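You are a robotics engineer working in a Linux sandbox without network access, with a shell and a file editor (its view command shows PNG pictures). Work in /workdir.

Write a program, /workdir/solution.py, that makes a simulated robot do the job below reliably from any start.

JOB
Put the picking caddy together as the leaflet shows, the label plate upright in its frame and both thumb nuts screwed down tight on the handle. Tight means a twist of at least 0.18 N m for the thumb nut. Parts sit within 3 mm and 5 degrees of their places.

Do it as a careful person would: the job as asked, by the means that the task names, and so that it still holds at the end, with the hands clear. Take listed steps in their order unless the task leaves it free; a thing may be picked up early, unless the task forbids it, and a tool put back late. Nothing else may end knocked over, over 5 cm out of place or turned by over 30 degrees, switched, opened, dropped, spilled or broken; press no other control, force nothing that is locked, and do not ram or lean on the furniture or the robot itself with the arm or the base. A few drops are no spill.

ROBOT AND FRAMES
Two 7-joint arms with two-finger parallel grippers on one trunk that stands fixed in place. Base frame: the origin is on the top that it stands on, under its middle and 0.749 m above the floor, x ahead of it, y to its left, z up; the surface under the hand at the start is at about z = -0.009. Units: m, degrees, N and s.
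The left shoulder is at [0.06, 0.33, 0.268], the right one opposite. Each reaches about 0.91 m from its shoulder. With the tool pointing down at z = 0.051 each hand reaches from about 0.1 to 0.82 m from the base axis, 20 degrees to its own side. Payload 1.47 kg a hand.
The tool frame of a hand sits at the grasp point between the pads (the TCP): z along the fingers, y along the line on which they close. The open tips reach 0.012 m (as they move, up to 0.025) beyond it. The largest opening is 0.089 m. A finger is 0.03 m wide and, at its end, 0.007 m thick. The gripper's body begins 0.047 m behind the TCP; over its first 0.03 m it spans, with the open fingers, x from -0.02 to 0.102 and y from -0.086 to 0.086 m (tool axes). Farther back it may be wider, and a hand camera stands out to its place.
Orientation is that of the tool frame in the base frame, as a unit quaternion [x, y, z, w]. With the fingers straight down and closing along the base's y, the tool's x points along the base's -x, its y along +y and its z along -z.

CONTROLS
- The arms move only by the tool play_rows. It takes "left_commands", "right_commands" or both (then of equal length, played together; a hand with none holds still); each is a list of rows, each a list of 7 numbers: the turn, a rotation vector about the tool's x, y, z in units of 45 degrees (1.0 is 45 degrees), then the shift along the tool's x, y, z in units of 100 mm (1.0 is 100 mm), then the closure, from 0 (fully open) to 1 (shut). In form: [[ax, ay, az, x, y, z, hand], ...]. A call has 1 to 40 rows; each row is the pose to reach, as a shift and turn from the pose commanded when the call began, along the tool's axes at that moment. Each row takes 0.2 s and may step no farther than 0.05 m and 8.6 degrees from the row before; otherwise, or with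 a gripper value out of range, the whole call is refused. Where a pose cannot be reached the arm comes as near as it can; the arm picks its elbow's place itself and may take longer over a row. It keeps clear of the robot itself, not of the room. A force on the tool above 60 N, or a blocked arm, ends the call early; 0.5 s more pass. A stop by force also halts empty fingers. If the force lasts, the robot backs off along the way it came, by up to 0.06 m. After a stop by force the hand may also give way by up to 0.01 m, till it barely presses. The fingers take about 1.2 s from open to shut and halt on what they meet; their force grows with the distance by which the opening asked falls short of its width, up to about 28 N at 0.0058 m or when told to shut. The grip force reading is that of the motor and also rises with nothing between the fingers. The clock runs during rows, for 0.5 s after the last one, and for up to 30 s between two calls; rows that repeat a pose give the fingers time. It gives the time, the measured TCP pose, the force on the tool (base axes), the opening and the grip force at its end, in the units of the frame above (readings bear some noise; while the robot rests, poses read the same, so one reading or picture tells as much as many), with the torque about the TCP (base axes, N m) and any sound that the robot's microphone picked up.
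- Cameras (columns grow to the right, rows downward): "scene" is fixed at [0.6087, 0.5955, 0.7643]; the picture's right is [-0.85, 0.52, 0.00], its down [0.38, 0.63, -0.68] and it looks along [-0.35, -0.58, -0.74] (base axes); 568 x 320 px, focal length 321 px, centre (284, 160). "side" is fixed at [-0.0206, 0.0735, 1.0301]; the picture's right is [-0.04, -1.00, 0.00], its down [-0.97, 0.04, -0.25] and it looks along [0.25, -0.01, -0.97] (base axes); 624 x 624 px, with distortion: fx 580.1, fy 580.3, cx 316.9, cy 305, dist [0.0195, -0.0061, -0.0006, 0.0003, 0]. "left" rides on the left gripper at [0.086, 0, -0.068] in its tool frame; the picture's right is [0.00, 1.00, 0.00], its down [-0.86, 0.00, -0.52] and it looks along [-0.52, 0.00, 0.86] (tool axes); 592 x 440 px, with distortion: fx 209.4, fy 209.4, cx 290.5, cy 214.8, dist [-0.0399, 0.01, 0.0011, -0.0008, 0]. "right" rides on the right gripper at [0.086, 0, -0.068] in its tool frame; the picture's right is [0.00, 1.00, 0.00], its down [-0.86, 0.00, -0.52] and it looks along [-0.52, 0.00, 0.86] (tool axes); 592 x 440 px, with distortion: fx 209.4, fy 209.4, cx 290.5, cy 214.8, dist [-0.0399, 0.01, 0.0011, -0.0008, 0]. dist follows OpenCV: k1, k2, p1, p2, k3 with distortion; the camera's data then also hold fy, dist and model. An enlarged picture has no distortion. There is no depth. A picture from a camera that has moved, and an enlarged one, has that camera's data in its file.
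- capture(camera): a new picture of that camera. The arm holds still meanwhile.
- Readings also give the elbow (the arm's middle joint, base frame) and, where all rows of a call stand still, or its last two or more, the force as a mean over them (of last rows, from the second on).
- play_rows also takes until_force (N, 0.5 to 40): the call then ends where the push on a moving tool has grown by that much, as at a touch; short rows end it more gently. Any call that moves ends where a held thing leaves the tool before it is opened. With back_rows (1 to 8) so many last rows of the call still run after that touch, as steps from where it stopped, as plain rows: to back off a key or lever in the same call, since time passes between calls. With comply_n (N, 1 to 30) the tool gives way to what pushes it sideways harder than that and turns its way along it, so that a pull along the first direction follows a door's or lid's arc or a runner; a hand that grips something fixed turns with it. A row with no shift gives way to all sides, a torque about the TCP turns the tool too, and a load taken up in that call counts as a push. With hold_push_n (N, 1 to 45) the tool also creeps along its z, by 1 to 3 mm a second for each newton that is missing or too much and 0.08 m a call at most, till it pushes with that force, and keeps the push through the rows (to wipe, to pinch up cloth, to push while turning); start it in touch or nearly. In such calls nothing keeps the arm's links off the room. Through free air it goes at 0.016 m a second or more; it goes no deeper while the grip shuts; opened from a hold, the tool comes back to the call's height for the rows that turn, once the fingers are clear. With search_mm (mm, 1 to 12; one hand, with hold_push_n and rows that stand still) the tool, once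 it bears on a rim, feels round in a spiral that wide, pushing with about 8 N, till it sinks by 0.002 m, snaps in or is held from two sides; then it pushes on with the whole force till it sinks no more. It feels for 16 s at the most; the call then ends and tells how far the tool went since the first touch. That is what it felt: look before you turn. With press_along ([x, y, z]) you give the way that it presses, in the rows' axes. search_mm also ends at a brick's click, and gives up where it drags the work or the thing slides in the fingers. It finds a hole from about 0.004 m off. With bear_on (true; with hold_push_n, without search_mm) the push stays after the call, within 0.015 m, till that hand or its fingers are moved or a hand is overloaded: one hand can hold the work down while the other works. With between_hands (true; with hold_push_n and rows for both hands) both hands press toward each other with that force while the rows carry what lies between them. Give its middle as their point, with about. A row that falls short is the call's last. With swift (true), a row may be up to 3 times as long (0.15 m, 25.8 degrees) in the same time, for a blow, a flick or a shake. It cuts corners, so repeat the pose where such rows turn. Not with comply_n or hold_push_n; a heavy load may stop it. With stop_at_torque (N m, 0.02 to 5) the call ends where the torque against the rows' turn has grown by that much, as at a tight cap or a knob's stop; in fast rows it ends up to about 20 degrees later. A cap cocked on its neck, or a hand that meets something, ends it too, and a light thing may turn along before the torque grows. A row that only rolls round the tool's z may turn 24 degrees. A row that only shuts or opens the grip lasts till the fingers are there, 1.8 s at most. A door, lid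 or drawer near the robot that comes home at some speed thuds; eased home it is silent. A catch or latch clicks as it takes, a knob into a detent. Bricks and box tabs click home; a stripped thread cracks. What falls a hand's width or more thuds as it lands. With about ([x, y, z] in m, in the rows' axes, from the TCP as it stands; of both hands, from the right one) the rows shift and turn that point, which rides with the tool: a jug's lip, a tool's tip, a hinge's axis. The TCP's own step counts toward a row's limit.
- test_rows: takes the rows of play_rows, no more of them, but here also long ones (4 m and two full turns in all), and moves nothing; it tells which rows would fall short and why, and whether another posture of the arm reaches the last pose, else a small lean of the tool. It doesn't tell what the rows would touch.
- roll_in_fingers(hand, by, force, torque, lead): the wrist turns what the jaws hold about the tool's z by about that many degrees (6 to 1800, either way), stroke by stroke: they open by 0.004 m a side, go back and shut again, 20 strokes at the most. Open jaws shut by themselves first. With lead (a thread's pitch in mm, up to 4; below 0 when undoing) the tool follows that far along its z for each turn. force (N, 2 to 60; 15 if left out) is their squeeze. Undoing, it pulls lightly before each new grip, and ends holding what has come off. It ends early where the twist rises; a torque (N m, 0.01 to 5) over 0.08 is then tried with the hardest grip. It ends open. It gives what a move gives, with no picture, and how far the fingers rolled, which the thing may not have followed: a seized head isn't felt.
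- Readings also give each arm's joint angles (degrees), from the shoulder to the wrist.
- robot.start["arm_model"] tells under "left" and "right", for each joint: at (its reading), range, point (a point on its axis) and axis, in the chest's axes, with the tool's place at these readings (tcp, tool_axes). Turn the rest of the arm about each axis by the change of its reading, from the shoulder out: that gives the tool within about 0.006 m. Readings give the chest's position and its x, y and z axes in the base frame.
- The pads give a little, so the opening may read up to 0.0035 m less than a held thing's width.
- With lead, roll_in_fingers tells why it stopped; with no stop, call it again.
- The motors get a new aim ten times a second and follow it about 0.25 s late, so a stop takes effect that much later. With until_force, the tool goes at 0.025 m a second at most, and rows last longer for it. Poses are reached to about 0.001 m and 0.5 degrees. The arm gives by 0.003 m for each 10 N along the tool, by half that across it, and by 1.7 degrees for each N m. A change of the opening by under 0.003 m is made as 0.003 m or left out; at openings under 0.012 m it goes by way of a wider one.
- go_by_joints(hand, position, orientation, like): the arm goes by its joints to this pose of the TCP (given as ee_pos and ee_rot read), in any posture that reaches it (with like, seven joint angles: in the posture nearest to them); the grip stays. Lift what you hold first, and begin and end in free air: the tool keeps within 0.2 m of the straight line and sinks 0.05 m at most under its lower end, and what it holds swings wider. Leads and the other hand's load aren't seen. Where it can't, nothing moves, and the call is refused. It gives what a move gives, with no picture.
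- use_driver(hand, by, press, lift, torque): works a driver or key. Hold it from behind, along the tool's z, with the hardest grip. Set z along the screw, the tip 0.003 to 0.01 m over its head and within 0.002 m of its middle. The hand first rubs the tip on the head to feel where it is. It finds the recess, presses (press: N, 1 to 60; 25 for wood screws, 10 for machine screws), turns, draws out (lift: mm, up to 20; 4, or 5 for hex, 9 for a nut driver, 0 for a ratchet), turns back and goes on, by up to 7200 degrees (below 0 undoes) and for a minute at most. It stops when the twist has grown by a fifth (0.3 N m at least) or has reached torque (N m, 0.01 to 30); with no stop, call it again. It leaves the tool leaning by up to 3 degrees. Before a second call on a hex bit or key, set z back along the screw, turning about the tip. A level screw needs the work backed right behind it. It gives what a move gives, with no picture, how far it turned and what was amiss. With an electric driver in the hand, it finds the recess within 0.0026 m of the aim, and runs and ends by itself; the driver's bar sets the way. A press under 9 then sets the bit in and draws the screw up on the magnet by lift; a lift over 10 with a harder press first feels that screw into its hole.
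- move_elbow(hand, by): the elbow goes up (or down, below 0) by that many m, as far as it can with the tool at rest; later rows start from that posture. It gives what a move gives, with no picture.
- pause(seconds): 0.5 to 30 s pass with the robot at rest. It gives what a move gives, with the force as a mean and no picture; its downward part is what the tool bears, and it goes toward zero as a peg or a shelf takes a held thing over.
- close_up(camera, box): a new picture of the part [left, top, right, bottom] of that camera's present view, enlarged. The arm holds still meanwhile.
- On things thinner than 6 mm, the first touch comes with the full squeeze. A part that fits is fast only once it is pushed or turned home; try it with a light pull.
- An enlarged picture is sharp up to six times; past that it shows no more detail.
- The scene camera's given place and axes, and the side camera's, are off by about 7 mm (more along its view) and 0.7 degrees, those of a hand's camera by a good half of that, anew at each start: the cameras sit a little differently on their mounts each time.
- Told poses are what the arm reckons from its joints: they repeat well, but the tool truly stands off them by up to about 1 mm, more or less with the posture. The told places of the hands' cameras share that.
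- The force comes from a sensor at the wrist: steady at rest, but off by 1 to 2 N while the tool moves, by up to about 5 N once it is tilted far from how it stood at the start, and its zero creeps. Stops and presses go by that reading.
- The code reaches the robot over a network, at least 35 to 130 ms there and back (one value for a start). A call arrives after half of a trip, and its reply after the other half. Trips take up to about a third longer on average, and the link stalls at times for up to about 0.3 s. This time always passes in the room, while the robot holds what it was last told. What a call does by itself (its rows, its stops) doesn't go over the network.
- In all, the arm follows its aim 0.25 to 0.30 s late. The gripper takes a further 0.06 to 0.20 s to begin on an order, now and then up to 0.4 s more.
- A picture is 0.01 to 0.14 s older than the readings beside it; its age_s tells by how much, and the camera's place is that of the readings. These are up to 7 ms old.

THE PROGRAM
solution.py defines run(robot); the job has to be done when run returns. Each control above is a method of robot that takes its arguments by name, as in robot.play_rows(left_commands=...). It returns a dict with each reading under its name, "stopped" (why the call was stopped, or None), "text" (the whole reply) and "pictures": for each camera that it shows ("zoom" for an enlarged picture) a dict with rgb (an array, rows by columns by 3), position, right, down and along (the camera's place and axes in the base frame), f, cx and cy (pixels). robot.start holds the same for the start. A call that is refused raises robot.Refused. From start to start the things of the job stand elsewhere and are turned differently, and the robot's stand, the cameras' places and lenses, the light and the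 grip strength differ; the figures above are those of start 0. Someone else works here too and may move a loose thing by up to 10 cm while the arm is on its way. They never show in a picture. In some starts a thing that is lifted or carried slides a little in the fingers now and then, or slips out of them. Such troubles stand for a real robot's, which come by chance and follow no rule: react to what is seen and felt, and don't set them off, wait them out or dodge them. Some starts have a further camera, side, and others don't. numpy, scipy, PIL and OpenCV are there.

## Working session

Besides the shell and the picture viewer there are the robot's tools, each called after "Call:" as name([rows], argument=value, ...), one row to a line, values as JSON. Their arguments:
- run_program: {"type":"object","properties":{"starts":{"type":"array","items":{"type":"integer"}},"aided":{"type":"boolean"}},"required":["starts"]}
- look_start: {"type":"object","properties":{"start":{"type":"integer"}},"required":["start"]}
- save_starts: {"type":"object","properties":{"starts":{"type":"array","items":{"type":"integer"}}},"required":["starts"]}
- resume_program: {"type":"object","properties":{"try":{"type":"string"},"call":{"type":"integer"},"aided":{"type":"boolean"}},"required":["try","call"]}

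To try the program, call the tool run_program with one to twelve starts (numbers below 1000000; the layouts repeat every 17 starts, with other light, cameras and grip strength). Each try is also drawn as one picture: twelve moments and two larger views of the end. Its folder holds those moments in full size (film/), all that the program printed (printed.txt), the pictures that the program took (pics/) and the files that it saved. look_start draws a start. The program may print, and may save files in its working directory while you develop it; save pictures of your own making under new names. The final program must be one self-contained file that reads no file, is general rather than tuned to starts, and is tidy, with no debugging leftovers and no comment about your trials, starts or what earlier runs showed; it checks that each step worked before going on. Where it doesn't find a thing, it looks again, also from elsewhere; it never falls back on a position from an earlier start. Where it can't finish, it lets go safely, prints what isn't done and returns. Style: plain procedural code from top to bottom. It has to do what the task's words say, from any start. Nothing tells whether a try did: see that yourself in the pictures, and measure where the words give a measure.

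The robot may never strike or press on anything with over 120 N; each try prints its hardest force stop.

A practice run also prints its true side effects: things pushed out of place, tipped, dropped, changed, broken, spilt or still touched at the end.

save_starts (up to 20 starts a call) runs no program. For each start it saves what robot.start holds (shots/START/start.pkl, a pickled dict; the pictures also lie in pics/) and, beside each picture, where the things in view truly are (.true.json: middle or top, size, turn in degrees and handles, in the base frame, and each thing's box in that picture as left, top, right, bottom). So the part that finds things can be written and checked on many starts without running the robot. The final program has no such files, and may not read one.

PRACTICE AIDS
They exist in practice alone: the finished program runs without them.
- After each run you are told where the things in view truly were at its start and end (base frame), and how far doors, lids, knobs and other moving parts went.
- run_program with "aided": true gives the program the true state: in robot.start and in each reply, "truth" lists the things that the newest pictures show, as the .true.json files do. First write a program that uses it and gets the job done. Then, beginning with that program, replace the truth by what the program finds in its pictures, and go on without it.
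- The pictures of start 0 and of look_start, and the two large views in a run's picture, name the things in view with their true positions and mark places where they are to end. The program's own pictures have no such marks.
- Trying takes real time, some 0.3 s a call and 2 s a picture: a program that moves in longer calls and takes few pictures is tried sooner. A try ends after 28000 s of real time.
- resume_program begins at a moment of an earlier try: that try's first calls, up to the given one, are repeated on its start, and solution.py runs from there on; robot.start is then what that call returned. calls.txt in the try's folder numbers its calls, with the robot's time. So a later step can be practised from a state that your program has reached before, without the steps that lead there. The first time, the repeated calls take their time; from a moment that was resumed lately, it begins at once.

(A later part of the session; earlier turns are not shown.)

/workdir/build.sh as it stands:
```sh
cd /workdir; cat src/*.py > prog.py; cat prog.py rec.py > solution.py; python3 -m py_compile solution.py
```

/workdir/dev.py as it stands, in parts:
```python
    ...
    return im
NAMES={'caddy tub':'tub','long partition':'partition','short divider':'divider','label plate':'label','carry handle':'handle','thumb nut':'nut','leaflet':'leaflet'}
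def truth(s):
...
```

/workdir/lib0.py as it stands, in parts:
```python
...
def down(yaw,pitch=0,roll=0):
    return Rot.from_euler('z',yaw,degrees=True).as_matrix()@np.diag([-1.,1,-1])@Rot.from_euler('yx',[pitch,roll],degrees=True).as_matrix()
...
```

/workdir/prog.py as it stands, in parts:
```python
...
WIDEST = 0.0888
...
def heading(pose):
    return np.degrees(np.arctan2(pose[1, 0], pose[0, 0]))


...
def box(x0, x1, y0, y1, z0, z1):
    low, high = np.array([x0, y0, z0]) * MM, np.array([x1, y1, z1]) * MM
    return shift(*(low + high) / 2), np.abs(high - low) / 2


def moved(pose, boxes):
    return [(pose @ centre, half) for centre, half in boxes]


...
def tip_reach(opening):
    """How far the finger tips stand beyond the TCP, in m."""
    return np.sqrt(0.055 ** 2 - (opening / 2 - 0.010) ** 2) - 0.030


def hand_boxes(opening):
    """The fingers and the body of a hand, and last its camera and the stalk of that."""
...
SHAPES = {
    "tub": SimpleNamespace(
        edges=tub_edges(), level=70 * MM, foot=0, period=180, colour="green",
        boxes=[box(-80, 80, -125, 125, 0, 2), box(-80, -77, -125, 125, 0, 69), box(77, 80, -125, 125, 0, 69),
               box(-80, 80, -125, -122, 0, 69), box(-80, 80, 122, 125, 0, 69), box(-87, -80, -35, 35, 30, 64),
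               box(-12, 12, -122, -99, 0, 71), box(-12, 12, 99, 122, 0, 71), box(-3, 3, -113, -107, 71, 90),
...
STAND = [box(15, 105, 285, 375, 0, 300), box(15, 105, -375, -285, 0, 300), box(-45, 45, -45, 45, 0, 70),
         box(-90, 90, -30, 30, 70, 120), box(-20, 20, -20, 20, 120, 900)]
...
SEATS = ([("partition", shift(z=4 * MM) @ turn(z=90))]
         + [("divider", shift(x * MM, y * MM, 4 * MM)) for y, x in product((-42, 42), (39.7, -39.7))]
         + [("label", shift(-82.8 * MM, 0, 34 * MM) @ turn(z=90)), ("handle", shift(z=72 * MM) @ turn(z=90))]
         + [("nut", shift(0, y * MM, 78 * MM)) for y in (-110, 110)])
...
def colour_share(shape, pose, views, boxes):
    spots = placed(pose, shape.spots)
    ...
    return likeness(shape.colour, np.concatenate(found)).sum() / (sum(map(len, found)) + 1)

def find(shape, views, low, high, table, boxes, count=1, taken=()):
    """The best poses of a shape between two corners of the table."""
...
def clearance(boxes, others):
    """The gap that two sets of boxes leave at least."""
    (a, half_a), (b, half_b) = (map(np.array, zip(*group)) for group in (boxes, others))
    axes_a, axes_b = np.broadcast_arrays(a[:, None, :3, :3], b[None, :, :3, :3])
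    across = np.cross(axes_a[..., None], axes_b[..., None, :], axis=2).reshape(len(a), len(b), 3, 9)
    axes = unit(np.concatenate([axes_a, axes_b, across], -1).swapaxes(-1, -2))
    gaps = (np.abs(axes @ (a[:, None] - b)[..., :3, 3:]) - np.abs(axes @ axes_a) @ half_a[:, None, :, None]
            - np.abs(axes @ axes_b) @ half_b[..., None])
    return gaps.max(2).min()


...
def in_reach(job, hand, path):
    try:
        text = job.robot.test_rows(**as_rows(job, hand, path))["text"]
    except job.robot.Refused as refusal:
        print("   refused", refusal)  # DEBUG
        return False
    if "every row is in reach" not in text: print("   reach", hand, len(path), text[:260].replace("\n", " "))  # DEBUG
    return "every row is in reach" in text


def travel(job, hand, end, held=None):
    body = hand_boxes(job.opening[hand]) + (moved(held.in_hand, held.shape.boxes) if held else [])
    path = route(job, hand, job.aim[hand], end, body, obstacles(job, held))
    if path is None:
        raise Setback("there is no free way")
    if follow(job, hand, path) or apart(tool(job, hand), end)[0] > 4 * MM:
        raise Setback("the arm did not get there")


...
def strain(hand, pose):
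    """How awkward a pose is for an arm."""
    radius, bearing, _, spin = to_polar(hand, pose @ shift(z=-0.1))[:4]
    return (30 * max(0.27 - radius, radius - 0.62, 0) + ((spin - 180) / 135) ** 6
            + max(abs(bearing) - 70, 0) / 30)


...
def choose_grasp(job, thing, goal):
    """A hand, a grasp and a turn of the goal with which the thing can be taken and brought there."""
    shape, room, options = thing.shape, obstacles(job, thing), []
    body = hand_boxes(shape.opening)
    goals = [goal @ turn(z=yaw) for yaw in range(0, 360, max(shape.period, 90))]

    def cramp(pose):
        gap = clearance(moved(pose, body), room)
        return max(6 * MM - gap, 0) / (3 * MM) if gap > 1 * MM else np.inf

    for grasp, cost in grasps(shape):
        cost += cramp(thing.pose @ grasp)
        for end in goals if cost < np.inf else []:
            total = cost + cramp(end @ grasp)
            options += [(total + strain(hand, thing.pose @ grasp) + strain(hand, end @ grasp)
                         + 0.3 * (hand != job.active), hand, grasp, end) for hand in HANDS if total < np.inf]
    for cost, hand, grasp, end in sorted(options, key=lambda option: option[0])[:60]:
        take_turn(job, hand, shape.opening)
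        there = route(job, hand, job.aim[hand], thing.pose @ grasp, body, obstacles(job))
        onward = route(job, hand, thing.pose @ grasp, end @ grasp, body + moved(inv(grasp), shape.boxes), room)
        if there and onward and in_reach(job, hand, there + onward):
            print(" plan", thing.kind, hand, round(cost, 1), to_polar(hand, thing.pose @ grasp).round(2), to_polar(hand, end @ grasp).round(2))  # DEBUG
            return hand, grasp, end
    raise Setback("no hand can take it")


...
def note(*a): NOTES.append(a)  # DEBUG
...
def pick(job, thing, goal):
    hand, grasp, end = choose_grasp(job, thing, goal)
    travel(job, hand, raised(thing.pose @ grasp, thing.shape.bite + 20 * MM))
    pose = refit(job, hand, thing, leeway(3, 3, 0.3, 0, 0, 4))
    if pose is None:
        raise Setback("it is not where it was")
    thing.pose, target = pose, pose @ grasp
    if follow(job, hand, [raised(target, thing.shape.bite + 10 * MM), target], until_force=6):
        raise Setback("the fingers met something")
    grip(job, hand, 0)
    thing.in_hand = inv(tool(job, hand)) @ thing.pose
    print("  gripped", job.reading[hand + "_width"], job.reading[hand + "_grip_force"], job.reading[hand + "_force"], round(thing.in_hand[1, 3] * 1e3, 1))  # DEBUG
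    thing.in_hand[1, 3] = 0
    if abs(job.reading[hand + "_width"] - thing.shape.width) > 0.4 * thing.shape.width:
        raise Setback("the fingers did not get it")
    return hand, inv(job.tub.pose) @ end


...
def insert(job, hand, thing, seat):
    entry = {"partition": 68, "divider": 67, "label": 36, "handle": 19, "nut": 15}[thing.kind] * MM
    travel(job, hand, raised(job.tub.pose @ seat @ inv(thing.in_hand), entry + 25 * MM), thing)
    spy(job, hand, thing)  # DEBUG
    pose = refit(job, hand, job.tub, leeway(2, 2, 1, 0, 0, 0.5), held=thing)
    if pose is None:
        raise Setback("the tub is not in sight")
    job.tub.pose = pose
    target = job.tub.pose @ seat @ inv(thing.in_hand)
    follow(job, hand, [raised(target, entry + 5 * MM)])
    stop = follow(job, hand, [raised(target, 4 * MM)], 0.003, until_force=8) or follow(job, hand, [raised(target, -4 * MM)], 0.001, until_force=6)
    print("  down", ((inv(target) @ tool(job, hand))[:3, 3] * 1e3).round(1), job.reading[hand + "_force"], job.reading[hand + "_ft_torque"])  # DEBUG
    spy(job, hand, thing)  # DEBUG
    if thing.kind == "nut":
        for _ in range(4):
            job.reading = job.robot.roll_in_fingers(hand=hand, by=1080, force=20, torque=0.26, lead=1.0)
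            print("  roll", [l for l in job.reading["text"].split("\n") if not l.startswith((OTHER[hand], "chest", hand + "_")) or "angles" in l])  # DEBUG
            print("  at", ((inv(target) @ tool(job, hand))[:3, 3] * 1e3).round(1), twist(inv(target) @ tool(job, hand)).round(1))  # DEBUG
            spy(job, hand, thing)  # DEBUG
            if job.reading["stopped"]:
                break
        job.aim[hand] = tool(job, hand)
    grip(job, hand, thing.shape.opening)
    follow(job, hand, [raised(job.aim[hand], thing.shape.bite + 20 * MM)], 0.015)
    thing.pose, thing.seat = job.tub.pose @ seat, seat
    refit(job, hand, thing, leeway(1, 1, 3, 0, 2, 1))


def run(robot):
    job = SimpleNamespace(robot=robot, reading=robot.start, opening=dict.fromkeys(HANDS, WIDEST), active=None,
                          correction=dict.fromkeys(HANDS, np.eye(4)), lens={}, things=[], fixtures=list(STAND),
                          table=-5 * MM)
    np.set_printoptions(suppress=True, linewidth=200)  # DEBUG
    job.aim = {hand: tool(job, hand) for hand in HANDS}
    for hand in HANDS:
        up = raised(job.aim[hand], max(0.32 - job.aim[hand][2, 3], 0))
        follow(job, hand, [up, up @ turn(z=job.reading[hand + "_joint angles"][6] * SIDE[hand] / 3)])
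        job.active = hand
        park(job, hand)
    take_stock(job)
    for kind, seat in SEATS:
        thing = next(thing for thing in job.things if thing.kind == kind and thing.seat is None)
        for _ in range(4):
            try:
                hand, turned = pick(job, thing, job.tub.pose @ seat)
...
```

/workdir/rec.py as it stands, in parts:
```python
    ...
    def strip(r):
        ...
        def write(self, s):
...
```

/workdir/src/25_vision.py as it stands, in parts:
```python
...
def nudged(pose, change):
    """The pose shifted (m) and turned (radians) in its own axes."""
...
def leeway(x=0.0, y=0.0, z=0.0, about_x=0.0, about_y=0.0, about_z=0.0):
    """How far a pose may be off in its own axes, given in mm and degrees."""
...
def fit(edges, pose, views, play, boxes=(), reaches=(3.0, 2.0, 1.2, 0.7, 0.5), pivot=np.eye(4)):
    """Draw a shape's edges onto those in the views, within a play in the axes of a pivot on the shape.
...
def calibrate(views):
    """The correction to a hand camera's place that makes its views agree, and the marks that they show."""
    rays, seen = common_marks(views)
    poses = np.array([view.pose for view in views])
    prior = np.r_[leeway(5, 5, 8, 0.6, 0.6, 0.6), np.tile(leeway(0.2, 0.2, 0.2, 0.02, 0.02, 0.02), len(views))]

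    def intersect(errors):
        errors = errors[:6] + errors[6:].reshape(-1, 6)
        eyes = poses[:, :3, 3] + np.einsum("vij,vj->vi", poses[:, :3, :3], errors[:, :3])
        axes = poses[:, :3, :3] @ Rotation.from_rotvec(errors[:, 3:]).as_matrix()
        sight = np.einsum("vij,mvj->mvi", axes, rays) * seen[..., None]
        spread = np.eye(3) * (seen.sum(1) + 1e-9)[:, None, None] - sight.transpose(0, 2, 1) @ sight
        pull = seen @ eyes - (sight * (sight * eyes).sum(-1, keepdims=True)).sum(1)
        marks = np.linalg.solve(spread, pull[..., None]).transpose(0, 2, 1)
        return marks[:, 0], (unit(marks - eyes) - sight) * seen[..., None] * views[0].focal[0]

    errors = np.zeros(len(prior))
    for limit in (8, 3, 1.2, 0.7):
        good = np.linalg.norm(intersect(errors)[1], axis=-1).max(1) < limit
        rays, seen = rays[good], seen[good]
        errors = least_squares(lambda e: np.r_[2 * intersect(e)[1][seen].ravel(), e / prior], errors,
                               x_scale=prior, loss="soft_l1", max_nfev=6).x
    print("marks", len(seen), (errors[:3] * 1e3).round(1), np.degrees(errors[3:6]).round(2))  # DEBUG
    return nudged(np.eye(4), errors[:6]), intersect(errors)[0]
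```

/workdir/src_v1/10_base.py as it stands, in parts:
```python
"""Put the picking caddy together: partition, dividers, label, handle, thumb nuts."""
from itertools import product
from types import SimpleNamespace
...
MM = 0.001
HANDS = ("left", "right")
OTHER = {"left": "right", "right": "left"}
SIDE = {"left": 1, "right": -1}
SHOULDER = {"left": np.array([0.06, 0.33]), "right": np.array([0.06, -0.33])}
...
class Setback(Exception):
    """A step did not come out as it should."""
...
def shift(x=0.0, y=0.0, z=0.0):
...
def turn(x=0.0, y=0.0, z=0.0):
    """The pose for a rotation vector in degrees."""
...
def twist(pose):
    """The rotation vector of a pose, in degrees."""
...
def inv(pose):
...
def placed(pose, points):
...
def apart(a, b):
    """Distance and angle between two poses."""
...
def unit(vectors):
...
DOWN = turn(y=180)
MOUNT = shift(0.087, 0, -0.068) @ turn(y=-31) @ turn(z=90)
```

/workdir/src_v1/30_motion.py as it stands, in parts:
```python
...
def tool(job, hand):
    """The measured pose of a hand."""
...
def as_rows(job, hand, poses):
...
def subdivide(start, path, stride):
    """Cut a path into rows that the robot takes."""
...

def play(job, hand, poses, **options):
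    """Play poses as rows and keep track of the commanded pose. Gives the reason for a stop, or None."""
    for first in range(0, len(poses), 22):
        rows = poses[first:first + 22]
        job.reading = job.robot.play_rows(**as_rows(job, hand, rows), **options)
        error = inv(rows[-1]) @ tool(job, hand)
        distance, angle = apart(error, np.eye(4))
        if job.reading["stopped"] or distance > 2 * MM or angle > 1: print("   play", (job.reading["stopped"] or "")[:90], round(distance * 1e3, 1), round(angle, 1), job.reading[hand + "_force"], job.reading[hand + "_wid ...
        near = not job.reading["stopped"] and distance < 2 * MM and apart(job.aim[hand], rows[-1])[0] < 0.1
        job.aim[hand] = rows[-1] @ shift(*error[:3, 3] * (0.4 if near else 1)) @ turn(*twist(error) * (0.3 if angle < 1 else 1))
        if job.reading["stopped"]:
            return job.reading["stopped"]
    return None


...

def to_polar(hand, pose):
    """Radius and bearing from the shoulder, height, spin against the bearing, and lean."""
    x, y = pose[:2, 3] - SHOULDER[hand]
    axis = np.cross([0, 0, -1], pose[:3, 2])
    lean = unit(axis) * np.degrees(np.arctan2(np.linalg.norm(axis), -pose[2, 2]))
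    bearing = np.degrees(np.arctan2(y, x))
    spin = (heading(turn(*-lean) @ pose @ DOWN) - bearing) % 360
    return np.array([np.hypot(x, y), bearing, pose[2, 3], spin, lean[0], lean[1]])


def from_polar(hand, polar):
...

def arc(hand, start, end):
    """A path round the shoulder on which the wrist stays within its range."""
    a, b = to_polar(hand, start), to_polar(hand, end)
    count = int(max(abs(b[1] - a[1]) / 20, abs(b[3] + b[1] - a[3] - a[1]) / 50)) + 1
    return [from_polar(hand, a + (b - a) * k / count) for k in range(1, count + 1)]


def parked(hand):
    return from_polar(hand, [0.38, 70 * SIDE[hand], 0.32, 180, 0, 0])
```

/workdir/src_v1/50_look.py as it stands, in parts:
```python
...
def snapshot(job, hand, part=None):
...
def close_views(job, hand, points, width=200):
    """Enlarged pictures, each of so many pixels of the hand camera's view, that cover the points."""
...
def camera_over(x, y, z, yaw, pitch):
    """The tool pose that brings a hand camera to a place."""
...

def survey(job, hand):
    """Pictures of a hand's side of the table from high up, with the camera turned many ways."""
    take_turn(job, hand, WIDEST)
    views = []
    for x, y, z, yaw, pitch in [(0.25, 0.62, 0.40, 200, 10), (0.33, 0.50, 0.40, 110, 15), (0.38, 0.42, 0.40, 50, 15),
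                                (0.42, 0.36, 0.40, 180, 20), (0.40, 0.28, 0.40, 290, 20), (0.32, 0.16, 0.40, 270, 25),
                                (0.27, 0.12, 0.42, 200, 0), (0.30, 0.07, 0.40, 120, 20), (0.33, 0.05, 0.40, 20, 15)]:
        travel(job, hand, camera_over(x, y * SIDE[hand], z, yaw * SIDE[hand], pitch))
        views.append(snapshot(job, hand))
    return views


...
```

```bash
cd /workdir && python3 - <<'EOF'
s=open('src/30_motion.py').read()
a=s.index('def play('); b=s.index('def to_polar')
s=s[:a]+'''def take_reading(job, hand, reading):
    """Keep a reading, and track what the hand holds."""
    job.reading, thing = reading, job.held
    if thing and thing.hand == hand:
        thing.pose = tool(job, hand) @ thing.in_hand
        if reading[hand + "_width"] < 0.3 * thing.grasp.width:
            job.held, thing.hand, thing.lost = None, None, True
            raise Setback("it slipped out of the fingers")


def play(job, hand, poses, **options):
    """Play poses as rows and keep track of the commanded pose. Gives the reason for a stop, or None."""
    while poses:
        count = 22 if any(apart(job.aim[hand], pose)[1] > 170 for pose in poses[:40]) else 40
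        rows, poses = poses[:count], poses[count:]
        reading = job.reading = job.robot.play_rows(**as_rows(job, hand, rows), **options)
        error = inv(rows[-1]) @ tool(job, hand)
        distance, angle = apart(error, np.eye(4))
        if reading["stopped"] and "as much as was asked" not in reading["stopped"] or not reading["stopped"] and (distance > 3 * MM or angle > 1): print("   play", (reading["stopped"] or "")[:190], round(distance * 1e3, 1), round(angle, 1), reading[hand + "_force"], reading[hand + "_width"], [l for l in reading["text"].split("\\n") if "sound" in l or "heard" in l])  # DEBUG
        near = not reading["stopped"] and distance < 2 * MM and apart(job.aim[hand], rows[-1])[0] < 0.1
        job.aim[hand] = (rows[-1] @ shift(*error[:3, 3] * (0.4 if near else 1))
                         @ turn(*twist(error) * (0.3 if angle < 1 else 1)))
        take_reading(job, hand, reading)
        if reading["stopped"] or distance > 10 * MM or angle > 4:
            return reading["stopped"] or "the arm fell short"
    return None


def follow(job, hand, path, stride=0.035, **options):
    """Go along a path that should be free."""
    stop = play(job, hand, subdivide(job.aim[hand], path, stride) + [path[-1]], **options)
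    if stop:
        raise Setback(stop)


def grip(job, hand, opening):
    job.opening[hand] = opening
    play(job, hand, [job.aim[hand]] * 4)


'''+s[b:]
a=s.index('def arc('); b=s.index('def parked')
s=s[:a]+'''def arc(hand, start, end, via=()):
    """A path round the shoulder, by way of some points, on which the wrist stays within its range."""
    stops = np.linspace(to_polar(hand, start), to_polar(hand, end), len(via) + 2)
    for stop, point in zip(stops[1:], via):
        stop[:2] = to_polar(hand, shift(*point) @ DOWN)[:2]
    path = []
    for a, step in zip(stops, np.diff(stops, axis=0)):
        count = int(max(abs(step[1]) / 20, abs(step[1] + step[3]) / 50, np.hypot(*step[4:]) / 30)) + 1
        path += [from_polar(hand, a + step * k / count) for k in range(1, count + 1)]
    return path


'''+s[b:]
open('src/30_motion.py','w').write(s)
EOF
cat > src/40_plan.py <<'EOF'


# ---------------------------------------------------------------- planning the ways

def raised(pose, height):
    return shift(z=height) @ pose


def obstacles(job, *ignored):
    things = [thing for thing in job.things if not thing.lost and all(thing is not other for other in ignored)]
    return job.fixtures + [part for thing in things for part in moved(thing.pose, thing.shape.boxes)]


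def surroundings(job, hand, *ignored):
    """All that a hand has to keep clear of: things, the table and the other hand."""
    other = moved(tool(job, OTHER[hand]), hand_boxes(job.reading[OTHER[hand] + "_width"]))
    return obstacles(job, *ignored) + other + moved(shift(z=job.table), [box(-999, 999, -999, 999, -99, -2)])


def clearance(boxes, others, enough=0.05):
    """The gap that two sets of boxes leave at least."""
    (a, half_a), (b, half_b) = (map(np.array, zip(*group)) for group in (boxes, others))
    between = (a[:, None] - b)[..., :3, 3]
    spans = [np.einsum("nij,nj->ni", np.abs(pose[:, :3, :3]), half) for pose, half in ((a, half_a), (b, half_b))]
    i, j = np.nonzero((np.abs(between) - spans[0][:, None] - spans[1]).max(-1) < enough)
    axes_a, axes_b = a[i, :3, :3], b[j, :3, :3]
    across = np.cross(axes_a[..., None], axes_b[..., None, :], axis=1).reshape(-1, 3, 9)
    axes = unit(np.concatenate([axes_a, axes_b, across + 1e-9], -1).swapaxes(1, 2))
    gaps = (np.abs(axes @ between[i, j, :, None]) - np.abs(axes @ axes_a) @ half_a[i, :, None]
            - np.abs(axes @ axes_b) @ half_b[j, :, None])
    return gaps.max(1).min(initial=enough)


def detours(job, hand, start, end):
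    """Lists of points by which to carry a thing round the open tub rather than across it, best first."""
    x, y, _ = placed(inv(job.tub.pose), end[:3, 3])
    around = placed(job.tub.pose, [(0.125, y, 0), (0.125, 0.17, 0), (x, 0.17, 0), (-0.125, 0.17, 0),
                                   (-0.125, y, 0), (-0.125, -0.17, 0), (x, -0.17, 0), (0.125, -0.17, 0)])
    options = [around[np.array([k + 3 * way, k + way, k])[-count:] % 8]
               for k, (way, count) in product((0, 2, 4, 6), [(1, 1), (1, 2), (-1, 2), (1, 3), (-1, 3)])]

    def cost(via):
        stops = np.array([pose[:3, 3] for pose in [start] + arc(hand, start, end, via)])
        points = placed(inv(job.tub.pose), np.linspace(stops[:-1], stops[1:], 20, axis=1).reshape(-1, 3))[:, :2]
        return np.hypot(*np.diff(points, axis=0).T) @ (1 + 6 * np.all(np.abs(points[1:]) < [0.1, 0.14], 1))

    direct = cost(())
    return [via for via in sorted(options, key=cost)[:3] if cost(via) < direct - 0.05]


def routes(job, hand, start, end, body, load, room, vias=()):
    """Paths up, round the shoulder and down on which a hand's body and its load stay clear of the room."""
    tight = []
    for via in [*vias, ()]:
        for height in (0.13, 0.17, 0.21, 0.27, 0.37):
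            first, last = (raised(pose, max(job.table + height - pose[2, 3], 0)) for pose in (start, end))
            path = [first] + arc(hand, first, last, via)
            gap = min(clearance(moved(pose, body + load), room, 12 * MM) for pose in subdivide(first, path, 0.015))
            if all(clearance(moved(pose, body), room, 1 * MM) > 0 for pose in subdivide(last, [end], 0.015)):
                if gap >= 12 * MM:
                    yield path + [end]
                elif gap > 1 * MM:
                    tight.insert(0, path + [end])
    yield from tight


def in_reach(job, hand, path):
    try:
        text = job.robot.test_rows(**as_rows(job, hand, path))["text"]
    except job.robot.Refused:
        return False
    if "every row is in reach" not in text: note("reach", hand, len(path), text[:260].replace("\n", " "))  # DEBUG
    return "every row is in reach" in text


def way_to(job, hand, end):
    """A free path for a hand that its arm can follow, or None."""
    held = job.held if job.held and job.held.hand == hand else None
    load = moved(held.in_hand, held.shape.boxes) if held else []
    vias = detours(job, hand, job.aim[hand], end) if held and held.kind not in ("partition", "handle") else []
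    paths = routes(job, hand, job.aim[hand], end, hand_boxes(job.reading[hand + "_width"]), load,
                   surroundings(job, hand, held), vias)
    return next((path for path in paths if in_reach(job, hand, path)), None)


def travel(job, hand, end):
    path = way_to(job, hand, end)
    if path is None:
        raise Setback("there is no free way")
    follow(job, hand, path)


def park(job, hand):
    if hand not in job.parked:
        travel(job, hand, parked(hand))
        job.reading = job.robot.move_elbow(hand=hand, by=0.2)
        job.aim[hand] = tool(job, hand)
        job.parked.add(hand)


def take_turn(job, hand, opening):
    """Clear the way for an empty hand and set its fingers."""
    if not job.held:
        park(job, OTHER[hand])
    job.parked.discard(hand)
    if job.opening[hand] != opening:
        grip(job, hand, opening)


def strain(hand, pose):
    """How awkward a pose is for an arm."""
    points = placed(pose, [(0, 0, -0.25), (0, 0, 0), MOUNT[:3, 3]])
    radius, bearing, _, spin = to_polar(hand, pose @ shift(z=-0.25))[:4]
    crowding = 0.22 - np.hypot(*(points[:, :2] - SHOULDER[OTHER[hand]]).T).min()
    return ((max(0.27 - radius, radius - 0.6, 0) / 0.055) ** 2 + (max(crowding, 0) / 0.04) ** 2
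            + ((spin - 180) / 135) ** 6 + (max(abs(bearing + 20 * -SIDE[hand]) - 90, 0) / 12) ** 2)


# ---------------------------------------------------------------- choosing grasps

def grasps(shape):
    """Tool poses that hold a shape, in its frame. A pitched finger's leading corner goes as deep as the bite."""
    for place, yaw, pitch in product(shape.holds, (0, 180), (0, 15, -15, 30, -30, 42, -42)):
        if pitch == 0 or place.bite > 10 * MM:
            corner = 15 * MM * np.sign(pitch)
            pose = (place.anchor @ turn(z=yaw) @ shift(corner * (abs(pitch) / 45 - 1), 0, place.bite)
                    @ turn(y=pitch) @ shift(corner, 0, -tip_reach(place.width)))
            yield SimpleNamespace(**{**vars(place), "pose": pose, "cost": place.cost + abs(pitch) / 8})


def poised(thing, grasp, gap=20 * MM):
    """The tool pose from which the fingers go straight into a grasp."""
    return thing.pose @ grasp.pose @ shift(z=-grasp.bite - gap)


def cramp(pose, opening, room):
    """A cost for the lack of room round a hand."""
    gap = clearance(moved(pose, hand_boxes(opening)), room, 5 * MM)
    return (5 * MM - gap) / (2 * MM) if gap > 1 * MM else np.inf


def pick_options(job, thing):
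    """The costs, hands and grasps with which a thing can be taken or is held."""
    options = [(0.0, thing.hand, thing.grasp)] if thing.hand else []
    for hand in set(HANDS) - {thing.hand}:
        room = surroundings(job, hand, thing) if thing.hand else obstacles(job, thing) + surroundings(job, hand)[-1:]
        for grasp in grasps(thing.shape):
            pose = thing.pose @ grasp.pose
            cost = grasp.cost + strain(hand, pose) + 0.3 * (hand in job.parked) + 3 * (1 + pose[2, 2]) ** 2
            if pose[2, 2] < 0.2 and cost < 20:
                options.append((cost + cramp(pose, grasp.opening, room), hand, grasp))
    return sorted((option for option in options if option[0] < 20), key=lambda option: option[:2])


def plan_carry(job, thing, goals):
    """A hand, a grasp and a goal to which it brings the thing, or None. goals(hand, grasp) lists costs and poses."""
    room, options = obstacles(job, thing) + surroundings(job, "left")[-1:], []
    for cost, hand, grasp in pick_options(job, thing)[:60]:
        for extra, goal in goals(hand, grasp):
            end = goal @ grasp.pose
            total = cost + extra + strain(hand, end)
            if total < 25 and end[2, 2] < 0.2:
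                options.append((total + cramp(end, grasp.opening, room), hand, grasp, goal))
    ways = {}
    for cost, hand, grasp, goal in sorted((o for o in options if o[0] < 25), key=lambda option: option[0])[:120]:
        start, key = thing.pose @ grasp.pose, (hand, id(grasp))
        if key not in ways and hand != thing.hand:
            take_turn(job, hand, grasp.opening)
            ways[key] = way_to(job, hand, poised(thing, grasp))
        if ways.get(key, []) is not None:
            onward = [[]] if thing.hand == OTHER[hand] else routes(
                job, hand, start, goal @ grasp.pose, hand_boxes(grasp.width), moved(inv(grasp.pose), thing.shape.boxes), room)
            if any(in_reach(job, hand, ways.get(key, []) + [start] + path) for path in islice(onward, 2)):
                print(" plan", thing.kind, hand, round(cost, 1), to_polar(hand, start).round(2), to_polar(hand, goal @ grasp.pose).round(2), len(ways))  # DEBUG
                return hand, grasp, goal
    return None
EOF
sed -i 's/^from itertools import product/from itertools import islice, product/' src/10_base.py
```

```text
(no output)
```

```bash
cd /workdir && python3 - <<'EOF'
s=open('src/40_plan.py').read()
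s=s.replace('''    """All that a hand has to keep clear of: things, the table and the other hand."""
    other = moved(tool(job, OTHER[hand]), hand_boxes(job.reading[OTHER[hand] + "_width"]))
    return obstacles(job, *ignored) + other + moved(shift(z=job.table), [box(-999, 999, -999, 999, -99, -2)])
''','''    """The obstacles and the other hand."""
    return obstacles(job, *ignored) + moved(tool(job, OTHER[hand]), hand_boxes(job.reading[OTHER[hand] + "_width"]))
''')
s=s.replace(' + surroundings(job, hand)[-1:]','').replace(' + surroundings(job, "left")[-1:]','').replace('bearing + 20 * -SIDE[hand]','bearing - 20 * SIDE[hand]')
open('src/40_plan.py','w').write(s)
s=open('src/50_look.py').read()
a=s.index('def survey(')
s=s[:a]+'''def survey(job, hand, height):
    """Pictures of a hand's side of the table from high up, with the camera turned many ways."""
    take_turn(job, hand, WIDEST)
    views = []
    for x, y, yaw, pitch in [(0.25, 0.62, 200, 10), (0.33, 0.50, 110, 15), (0.38, 0.42, 50, 15),
                             (0.42, 0.36, 180, 20), (0.40, 0.28, 290, 20), (0.32, 0.16, 270, 25),
                             (0.27, 0.12, 200, 0), (0.30, 0.07, 120, 20), (0.33, 0.05, 20, 15)]:
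        path = way_to(job, hand, camera_over(x, y * SIDE[hand], height, yaw * SIDE[hand], pitch))
        if path:
            follow(job, hand, path)
            views.append(snapshot(job, hand))
    return views


def find_things(job, views):
    """List the things of the job. Those that the views don't show are marked as lost."""
    job.things, middle = [], np.zeros(2)
    for kind, count, low, high in [("tub", 1, (0.12, -0.5), (0.5, 0.5)), ("leaflet", 1, (0.1, -0.5), (0.5, 0.5)),
                                   ("divider", 4, (-0.1, 0.13), (0.2, 0.48)), ("label", 1, (-0.18, 0.14), (0.1, 0.4)),
                                   ("partition", 1, (-0.05, -0.42), (0.25, -0.15)),
                                   ("handle", 1, (-0.35, -0.58), (0.42, 0.3)), ("nut", 2, (-0.35, -0.58), (0.42, 0.3))]:
        poses = find(SHAPES[kind], views, middle + low, middle + high, job.table, obstacles(job), count)
        for k in range(count):
            pose = poses[k] if k < len(poses) else shift(*middle + np.add(low, high) / 2)
            job.things.append(SimpleNamespace(kind=kind, shape=SHAPES[kind], pose=pose, lost=k >= len(poses),
                                              hand=None, seat=None, measured=True))
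            print("found", kind, pose[:3, 3].round(4), round(heading(pose), 1), "LOST" * (k >= len(poses)))  # DEBUG
        middle = job.things[0].pose[:2, 3]
    job.tub = job.things[0]
    if job.tub.pose[0, 0] < 0:
        job.tub.pose = job.tub.pose @ turn(z=180)


def take_stock(job):
    """Calibrate both hand cameras, and find the things, the table's height and the plates' stands."""
    views = []
    for hand in HANDS:
        own = survey(job, hand, 0.40)
        job.correction[hand] = calibrate(own)
        for view in own:
            view.pose = view.pose @ job.correction[hand]
        job.lens[hand] = own[0]
        views += own
    find_things(job, views)
    if any(thing.lost for thing in job.things):
        find_things(job, views + survey(job, "right", 0.37) + survey(job, "left", 0.37))
    if job.tub.lost:
        raise Setback("the tub is not to be seen")
    found = [thing for thing in job.things if not thing.lost]
    job.table = np.median([thing.pose[2, 3] - thing.shape.foot for thing in found]) - 0.3 * MM
    job.fixtures += moved(shift(z=job.table), [box(-999, 999, -999, 999, -99, -2)])
    print("table", round(job.table, 4), np.round([(t.pose[2, 3] - t.shape.foot - job.table) * 1e3 for t in found], 1))  # DEBUG
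    for thing in found:
        thing.pose[2, 3] = job.table + thing.shape.foot
        if thing.shape.foot:
            length, width = (30, 25) if thing.kind == "divider" else (25, 19)
            job.fixtures += moved(thing.pose, [box(-length, length, s * 3, s * width, -5, 15) for s in (-1, 1)])


def best_fit(job, thing, views, play, pivot=np.eye(4)):
    """Fit a thing from several starts within its play. Gives its pose, or None if the views don't bear it out."""
    boxes, steps = obstacles(job, thing), leeway(3, 3, 3, 15, 15, 15)
    changes = [np.zeros(6)] + [np.eye(6)[k] * steps[k] * n * sign for k in range(6) for sign in (-1, 1)
                               for n in range(1, int(play[k] / steps[k] + 1.01))]
    pose, support = max((fit(thing.shape.edges, nudged(thing.pose @ pivot, change) @ inv(pivot), views, play, boxes,
                             pivot=pivot) for change in changes), key=lambda result: result[1])
    share = colour_share(thing.shape, pose, views, boxes) if views else 0
    print("  refit", thing.kind, "held" if thing.hand else "", len(views), ((inv(thing.pose @ pivot) @ pose @ pivot)[:3, 3] * 1e3).round(1), twist(inv(thing.pose @ pivot) @ pose @ pivot).round(1), round(support, 2), round(share, 2))  # DEBUG
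    note("refit", thing.kind, thing.hand, len(views), thing.pose, pose, job.tub.pose, boxes, play, pivot)  # DEBUG
    return pose if support > 0.3 and share > 0.5 else None


def look_at(job, hand, thing):
    return close_views(job, hand, placed(thing.pose, thing.shape.edges[:, :3]))


def viewpoints(hand, eye, point):
    """Tool poses from which a hand's camera sees a point from a place, the easiest first."""
    options = []
    for yaw, pitch in product(range(0, 360, 30), (-20, 0, 20, 40)):
        pose = camera_over(*eye, yaw, pitch)
        x, y, z = placed(inv(pose @ MOUNT), point)
        options.append((strain(hand, pose) + (x / z / 0.5) ** 2 + ((y / z + 0.3) / 0.3) ** 2 + abs(pitch) / 40, pose))
    return [pose for cost, pose in sorted(options, key=lambda option: option[0])[:4] if cost < 10]


def look_round(job, point, spread, height):
    """Pictures of what lies round a point, from above and from several sides."""
    points = point + spread * np.array(list(product((-1, 0, 1), (-1, 0, 1), [0])))
    eyes = [point + height * np.r_[0.35 * turn(z=angle)[:2, 0], 1] for angle in (45, 135, 225, 315)]
    views = []
    for hand in sorted(HANDS, key=lambda hand: abs(np.hypot(*point[:2] - SHOULDER[hand]) - 0.4) + 0.05 * (hand in job.parked)):
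        missed = []
        for eye in eyes:
            take_turn(job, hand, WIDEST)
            path = next(filter(None, (way_to(job, hand, pose) for pose in viewpoints(hand, eye, point))), None)
            if path:
                follow(job, hand, path)
                views += close_views(job, hand, points, int(np.clip(750 * spread / height, 150, 400)))
            else:
                missed.append(eye)
        eyes = missed
    return views


def search(job, thing):
    """Find a thing that is not where it was."""
    taken = [other.pose for other in job.things if other.kind == thing.kind and other is not thing]
    point = np.r_[thing.pose[:2, 3], job.table]
    views = look_round(job, point, 0.13, 0.32)
    note("search", thing.kind, len(views), point, job.table, obstacles(job, thing), job.tub.pose)  # DEBUG
    found = find(thing.shape, views, point[:2] - 0.14, point[:2] + 0.14, job.table, obstacles(job, thing), 1, taken)
    if not found:
        raise Setback("it is nowhere to be seen")
    print("  search", ((inv(thing.pose) @ found[0])[:3, 3] * 1e3).round(1))  # DEBUG
    thing.pose, thing.lost = found[0], False
'''
open('src/50_look.py','w').write(s)
s=open('src/25_vision.py').read()
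s=s.replace('''that makes its views agree, and the marks that they show."""''','''that makes its views agree."""''').replace("return nudged(np.eye(4), errors[:6]), intersect(errors)[0]","return nudged(np.eye(4), errors[:6])")
open('src/25_vision.py','w').write(s)
EOF
cat > src/90_run.py <<'EOF'


# ---------------------------------------------------------------- taking and setting

def spy(job, hand, thing, what):  # DEBUG
    if not job.robot.start.get("truth"): return  # DEBUG
    reply = job.robot.close_up(camera=hand, box=[150, 150, 430, 360] if thing.kind in ("divider", "label") else [230, 200, 350, 290] if thing.kind == "nut" else [70, 30, 510, 360])  # DEBUG
    names = {'partition': 'long partition', 'divider': 'short divider', 'label': 'label plate', 'handle': 'carry handle', 'nut': 'thumb nut'}  # DEBUG
    mid = placed(thing.pose, [0, 0, {'partition': 0.0335, 'label': 0.025, 'nut': 0.008}.get(thing.kind, 0.032)])  # DEBUG
    for t in sorted([t for t in reply.get("truth") or [] if t["name"] == names[thing.kind]], key=lambda t: np.linalg.norm(t["centre"] - mid))[:1]:  # DEBUG
        print("  spy", what, (tool(job, hand)[:3, :3].T @ (t["centre"] - mid) * 1e3).round(1), "tilt", t["tilt"], "in tub", (placed(inv(job.tub.pose), t["centre"]) * 1e3).round(1))  # DEBUG


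def let_go(job, hand, grasp):
    """Open the fingers and draw them back."""
    if job.held and job.held.hand == hand:
        job.held.hand = job.held = None
    grip(job, hand, grasp.opening)
    follow(job, hand, [job.aim[hand] @ shift(z=-grasp.bite - 20 * MM)], 0.015)


def take(job, thing, hand, grasp):
    """Take a thing from where it rests, or from the other hand."""
    travel(job, hand, poised(thing, grasp))
    play = leeway(3, 3, 0, 0, 0, 15 if thing.kind == "nut" else 4)
    pose = best_fit(job, thing, look_at(job, hand, thing), play, grasp.anchor)
    if pose is None:
        raise Setback("it is not where it was")
    thing.pose = pose
    follow(job, hand, [poised(thing, grasp, 10 * MM), pose @ grasp.pose], until_force=6)
    grip(job, hand, 0)
    print("  gripped", job.reading[hand + "_width"], job.reading[hand + "_force"], ((inv(tool(job, hand)) @ pose @ grasp.pose)[:3, 3] * 1e3).round(1))  # DEBUG
    if abs(job.reading[hand + "_width"] - grasp.width) > min(0.4 * grasp.width, 4 * MM):
        let_go(job, hand, grasp)
        raise Setback("the fingers did not get it")
    error = inv(tool(job, hand)) @ pose @ grasp.pose
    thing.in_hand = shift(error[0, 3], 0, error[2, 3]) @ turn(y=twist(error)[1]) @ inv(grasp.pose)
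    giver = (thing.hand, thing.grasp) if thing.hand else None
    job.held, thing.hand, thing.grasp = thing, hand, grasp
    if giver:
        let_go(job, *giver)
        park(job, giver[0])


def check_hold(job, thing):
    """See how a thing sits in the fingers now."""
    play = {"handle": leeway(0, 0, 12, 2, 3, 0.5), "nut": leeway(0, 1, 9)}.get(thing.kind, leeway(0, 1, 0))
    pose = best_fit(job, thing, look_at(job, thing.hand, thing), play, thing.grasp.anchor @ shift(z=8 * MM))
    if pose is not None:
        thing.pose, thing.in_hand = pose, inv(tool(job, thing.hand)) @ pose


def lower(job, thing, goal, entry, force):
    """Lower a held thing till it bears, gently at its guides and at the end. Gives its height over the goal."""
    target, rows = goal @ inv(thing.in_hand), [job.aim[thing.hand]]
    for height, stride in ((entry + 10 * MM, 5), (entry - 5 * MM, 1.5), (10 * MM, 5), (-4 * MM, 1.5)):
        if height < rows[-1][2, 3] - target[2, 3]:
            rows += subdivide(rows[-1], [raised(target, height)], stride * MM)
    play(job, thing.hand, rows[1:], until_force=force)
    print("  down", ((inv(goal) @ thing.pose)[:3, 3] * 1e3).round(1), job.reading[thing.hand + "_force"], job.reading[thing.hand + "_ft_torque"])  # DEBUG
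    return thing.pose[2, 3] - goal[2, 3]


def feel_in(job, thing, goal):
    """Feel round for the way in. Gives the thing's height over the goal."""
    hand = thing.hand
    play(job, hand, [job.aim[hand]] * 10, hold_push_n=8, search_mm=4, press_along=(-job.aim[hand][2, :3]).tolist())
    print("  feel", ((inv(goal) @ thing.pose)[:3, 3] * 1e3).round(1), [l for l in job.reading["text"].split("\n") if not l.startswith(("left", "right", "chest"))])  # DEBUG
    return thing.pose[2, 3] - goal[2, 3]


def insert(job, thing, seat):
    """Bring a held thing over its seat, take a close look, and lower it in."""
    hand, shape = thing.hand, thing.shape
    travel(job, hand, raised(job.tub.pose @ seat @ inv(thing.in_hand), shape.entry + 25 * MM))
    for _ in range(3):
        pose = best_fit(job, job.tub, look_at(job, hand, job.tub), leeway(2, 2, 0, 0, 0, 0.5))
        job.tub.pose = job.tub.pose if pose is None else pose
        check_hold(job, thing)
        spy(job, hand, thing, "hover")  # DEBUG
        goal = job.tub.pose @ seat
        if lower(job, thing, goal, shape.entry, 7) < shape.slack or feel_in(job, thing, goal) < shape.slack:
            spy(job, hand, thing, "in")  # DEBUG
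            return
        spy(job, hand, thing, "stuck")  # DEBUG
        follow(job, hand, [raised(job.aim[hand], goal[2, 3] + shape.entry + 25 * MM - thing.pose[2, 3])], 0.005)
    thing.measured = False
    raise Setback("it does not go in")


def offset_from_seat(job, hand, thing, seat):
    """How high a thing stands over its seat, as a hand's camera sees it."""
    thing.pose = job.tub.pose @ seat
    play = {"handle": leeway(0, 1, 6, 0, 1, 0.5), "nut": leeway(0, 0, 9, 0, 0, 15)}.get(thing.kind, leeway(0, 1, 3, 0, 0, 1))
    pose = best_fit(job, thing, look_at(job, hand, thing), play)
    if pose is None:
        raise Setback("it is not in its place")
    thing.pose = pose
    return apart(pose, job.tub.pose @ seat)[0]


def screw_down(job, nut, seat):
    """Turn a nut that is held on its stud till it is tight."""
    hand, grasp = nut.hand, nut.grasp
    nut.hand = job.held = None
    for _ in range(5):
        job.reading = job.robot.roll_in_fingers(hand=hand, by=1080, force=20, torque=0.26, lead=1.0)
        job.aim[hand] = tool(job, hand)
        print("  roll", [l for l in job.reading["text"].split("\n") if not l.startswith(("left", "right", "chest", "clock"))])  # DEBUG
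        if job.reading["stopped"]:
            break
    tight = "torque asked for" in (job.reading["stopped"] or "")
    let_go(job, hand, grasp)
    if not tight:
        raise Setback("it did not come tight")


# ---------------------------------------------------------------- the job

def turned(thing, pose):
    """The poses in which a thing looks the same."""
    return [pose @ turn(z=yaw) for yaw in range(0, 360, thing.shape.period)]


def free_places(job, thing):
    """Places on the table, near the tub, at which a thing can be set down."""
    room = obstacles(job, thing)
    poses = [shift(x, y, job.table) @ turn(z=yaw) for x in np.arange(0.24, 0.5, 0.04)
             for y in np.arange(-0.48, 0.5, 0.04) for yaw in (0, 90)]
    poses = [pose for pose in poses if clearance(moved(raised(pose, 5 * MM), thing.shape.boxes), room[:5] + room[6:]) > 45 * MM]
    return sorted(poses, key=lambda pose: apart(pose, thing.pose)[0] + 2 * abs(pose[1, 3]))[:2]


def install(job, thing, seat):
    """Take one step toward getting a thing into its seat. Tells whether it is there."""
    goals = turned(thing, job.tub.pose @ seat)
    plan = plan_carry(job, thing, lambda hand, grasp: [(0, goal) for goal in goals if grasp.pose[2, 2] < (-0.99 if thing.kind == "nut" else -0.7)])
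    if plan:
        hand, grasp, goal = plan
        seat = inv(job.tub.pose) @ goal
        if hand != thing.hand:
            take(job, thing, hand, grasp)
        insert(job, thing, seat)
        if thing.kind == "nut":
            screw_down(job, thing, seat)
        else:
            let_go(job, hand, grasp)
        return offset_from_seat(job, hand, thing, seat) < 2.5 * MM
    if thing.shape.foot == 0:
        goals = [goal for place in free_places(job, thing) for goal in turned(thing, place)]
        plan = plan_carry(job, thing, lambda hand, grasp: [(0, goal) for goal in goals])
    if plan:
        hand, grasp, goal = plan
        if hand != thing.hand:
            take(job, thing, hand, grasp)
        travel(job, hand, raised(goal @ inv(thing.in_hand), 25 * MM))
        lower(job, thing, goal, 0, 5)
        let_go(job, hand, grasp)
        thing.pose = goal
        return False
    raise Setback("no hand can take it")


def run(robot):
    job = SimpleNamespace(robot=robot, reading=robot.start, opening=dict.fromkeys(HANDS, WIDEST), parked=set(),
                          correction=dict.fromkeys(HANDS, np.eye(4)), lens={}, things=[], fixtures=list(STAND),
                          table=-5 * MM, held=None)
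    np.set_printoptions(suppress=True, linewidth=200)  # DEBUG
    job.aim = {hand: tool(job, hand) for hand in HANDS}
    for hand in HANDS:
        up = raised(job.aim[hand], max(0.32 - job.aim[hand][2, 3], 0))
        follow(job, hand, [up, up @ turn(z=job.reading[hand + "_joint angles"][6] * SIDE[hand] / 3)])
        park(job, hand)
    take_stock(job)
    for kind, seat in SEATS:
        thing = min((thing for thing in job.things if thing.kind == kind and thing.seat is None), key=lambda thing: thing.pose[1, 3])
        for _ in range(4):
            try:
                if thing.lost:
                    search(job, thing)
                if install(job, thing, seat):
                    print("DONE", kind)
                    break
            except (Setback, robot.Refused) as setback:
                print("SETBACK", kind, setback)
                if "nowhere" in str(setback): break
                thing.lost = thing.hand is None
        if thing.hand: let_go(job, thing.hand, thing.grasp)
        thing.seat = seat
    for hand in HANDS:
        park(job, hand)
EOF
cat > tab.py <<'EOF'
import sys,re,glob
for d in sorted(glob.glob('runs/%s*'%sys.argv[1]),key=lambda d:int(d.split('start')[1])):
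    print('==',d); rows=['']
    for l in open(d+'/log.txt'):
        l=re.sub(r' +',' ',l.strip()).replace('[ ','[').replace(' ]',']'); l=re.sub(r'-?0\.(?=[ \]])','0',l); p=l.split(); B=re.findall(r'\[.*?\]',l)
        if len(p)<2 or p[1] in ('found','marks','table','gripped') and 'LOST' not in l: continue
        if p[1]=='plan': rows.append('%s %s %s %s'%(p[0],p[2][:4],p[3][0],p[4]))
        elif p[1]=='spy': rows[-1]+=' %s%s'%(p[2][0],B[1]) if p[2]=='hover' else ' %s z%s t%s'%(p[2],B[2].split()[-1][:-1],p[p.index('tilt')+1])
        elif p[1]=='down': rows[-1]+=' down '+B[1].split()[-1][:-1]
        elif p[1]=='feel': rows[-1]+=' FEEL'+B[1]
        elif p[1]=='refit': rows[-1]+=' %s%s%s'%('T' if p[2]=='tub' else 'H' if 'held' in l else 'R',B[1],p[-2])
        elif p[1]=='roll': rows[-1]+=' r'+re.search(r'rolled: ([-\d]+)',l).group(1)+('!' if 'stopped' in l else '')
        elif p[1]=='DONE': rows[-1]+=' OK'
        else: rows[-1]+=' |'+l[:110]+'|'
    print('   done',sum(r.count(' OK') for r in rows))
    for r in rows:
        if r and re.search(sys.argv[2],r): print(r)
EOF
sh build.sh && python3 - <<'EOF'
from dev import *
import time
T=truth(0)
job=SimpleNamespace(things=[],fixtures=list(STAND),table=-0.009,parked=set(),held=None)
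for k in ('tub','leaflet','divider','label','partition','handle','nut'):
    for p in T[k]: job.things.append(SimpleNamespace(kind=k,shape=SHAPES[k],pose=p,lost=False,hand=None))
job.tub=job.things[0]
job.fixtures += moved(shift(z=job.table), [box(-999, 999, -999, 999, -99, -2)])
for t in job.things[2:]:
    t0=time.time(); o=pick_options(job,t); print(t.kind,len(o),[(round(c,1),h[0],(g.pose[:3,3]*1e3).round().tolist()) for c,h,g in o[:3]],round(time.time()-t0,2))
t=job.things[2]; c,h,g=pick_options(job,t)[0]
for seat in (SEATS[1][1],SEATS[2][1],SEATS[3][1]):
    t0=time.time(); v=detours(job,h,t.pose@g.pose,job.tub.pose@seat@g.pose); print([placed(inv(job.tub.pose),x)[:,:2].round(2).tolist() for x in v])
    for r in islice(routes(job,h,t.pose@g.pose,raised(job.tub.pose@seat@g.pose,.092),hand_boxes(.003),moved(inv(g.pose),t.shape.boxes),obstacles(job,t),v),1): print([p[:3,3].round(2).tolist() for p in r],time.time()-t0)
EOF
```

```text
divider 65 [(np.float64(0.0), 'l', [-0.0, 0.0, 66.0]), (np.float64(1.9), 'l', [2.0, 0.0, 69.0]), (np.float64(2.6), 'l', [-0.0, 0.0, 66.0])] 0.07
divider 46 [(np.float64(0.0), 'l', [-0.0, 0.0, 66.0]), (np.float64(1.9), 'l', [2.0, 0.0, 69.0]), (np.float64(3.0), 'l', [18.0, 0.0, 66.0])] 0.07
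divider 56 [(np.float64(0.0), 'l', [-0.0, 0.0, 66.0]), (np.float64(1.9), 'l', [2.0, 0.0, 69.0]), (np.float64(3.0), 'l', [18.0, 0.0, 66.0])] 0.07
divider 62 [(np.float64(0.0), 'l', [-0.0, 0.0, 66.0]), (np.float64(1.9), 'l', [2.0, 0.0, 69.0]), (np.float64(1.9), 'r', [-0.0, 0.0, 66.0])] 0.07
label 73 [(np.float64(4.9), 'l', [-0.0, 0.0, 62.0]), (np.float64(5.0), 'l', [-0.0, 0.0, 62.0]), (np.float64(5.3), 'l', [-4.0, 0.0, 67.0])] 0.08
partition 92 [(np.float64(0.0), 'l', [-0.0, 0.0, 67.0]), (np.float64(0.0), 'r', [-0.0, 0.0, 67.0]), (np.float64(0.4), 'r', [-0.0, 0.0, 67.0])] 0.08
handle 30 [(np.float64(1.4), 'l', [-0.0, 0.0, 67.0]), (np.float64(2.1), 'r', [-2.0, 0.0, 70.0]), (np.float64(2.2), 'r', [-0.0, 0.0, 67.0])] 0.03
nut 73 [(np.float64(0.6), 'r', [-0.0, -0.0, 28.0]), (np.float64(0.6), 'r', [-0.0, -0.0, 28.0]), (np.float64(0.6), 'r', [0.0, -0.0, 28.0])] 0.04
nut 94 [(np.float64(0.0), 'r', [-0.0, -0.0, 28.0]), (np.float64(0.0), 'r', [-0.0, -0.0, 28.0]), (np.float64(0.0), 'r', [0.0, -0.0, 28.0])] 0.04
[[[0.12, 0.17], [0.12, -0.04]], [[0.12, -0.04]], [[0.12, -0.17], [0.12, -0.04]]]
[[0.31, 0.44, 0.16], [0.36, 0.37, 0.16], [0.39, 0.27, 0.16], [0.41, 0.17, 0.16], [0.39, 0.06, 0.16], [0.31, 0.05, 0.16], [0.31, 0.05, 0.15]] 0.02987051010131836
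[[[-0.12, 0.17], [-0.12, -0.04]], [[0.12, 0.17], [-0.12, 0.17], [-0.12, -0.04]], [[0.12, -0.17], [-0.12, -0.17], [-0.12, -0.04]]]
[[0.31, 0.44, 0.16], [0.4, 0.36, 0.16], [0.45, 0.24, 0.16], [0.46, 0.09, 0.16], [0.4, -0.07, 0.16], [0.27, -0.09, 0.16], [0.15, -0.08, 0.16], [0.15, 0.05, 0.16], [0.23, 0.05, 0.16], [0.23, 0.05, 0.15]] 0.16213607788085938
[[[0.12, 0.17], [0.12, 0.04]], [[0.12, 0.04]], [[0.04, 0.17]]]
[[0.31, 0.44, 0.16], [0.36, 0.37, 0.16], [0.39, 0.27, 0.16], [0.39, 0.14, 0.16], [0.31, 0.14, 0.16], [0.31, 0.14, 0.15]] 0.026631593704223633
```

```bash
cd /workdir && sed -i 's/sorted(options, key=cost)\[:3\]/sorted(options, key=cost)[:2]/' src/40_plan.py && sh build.sh
```

```text
(no output)
```

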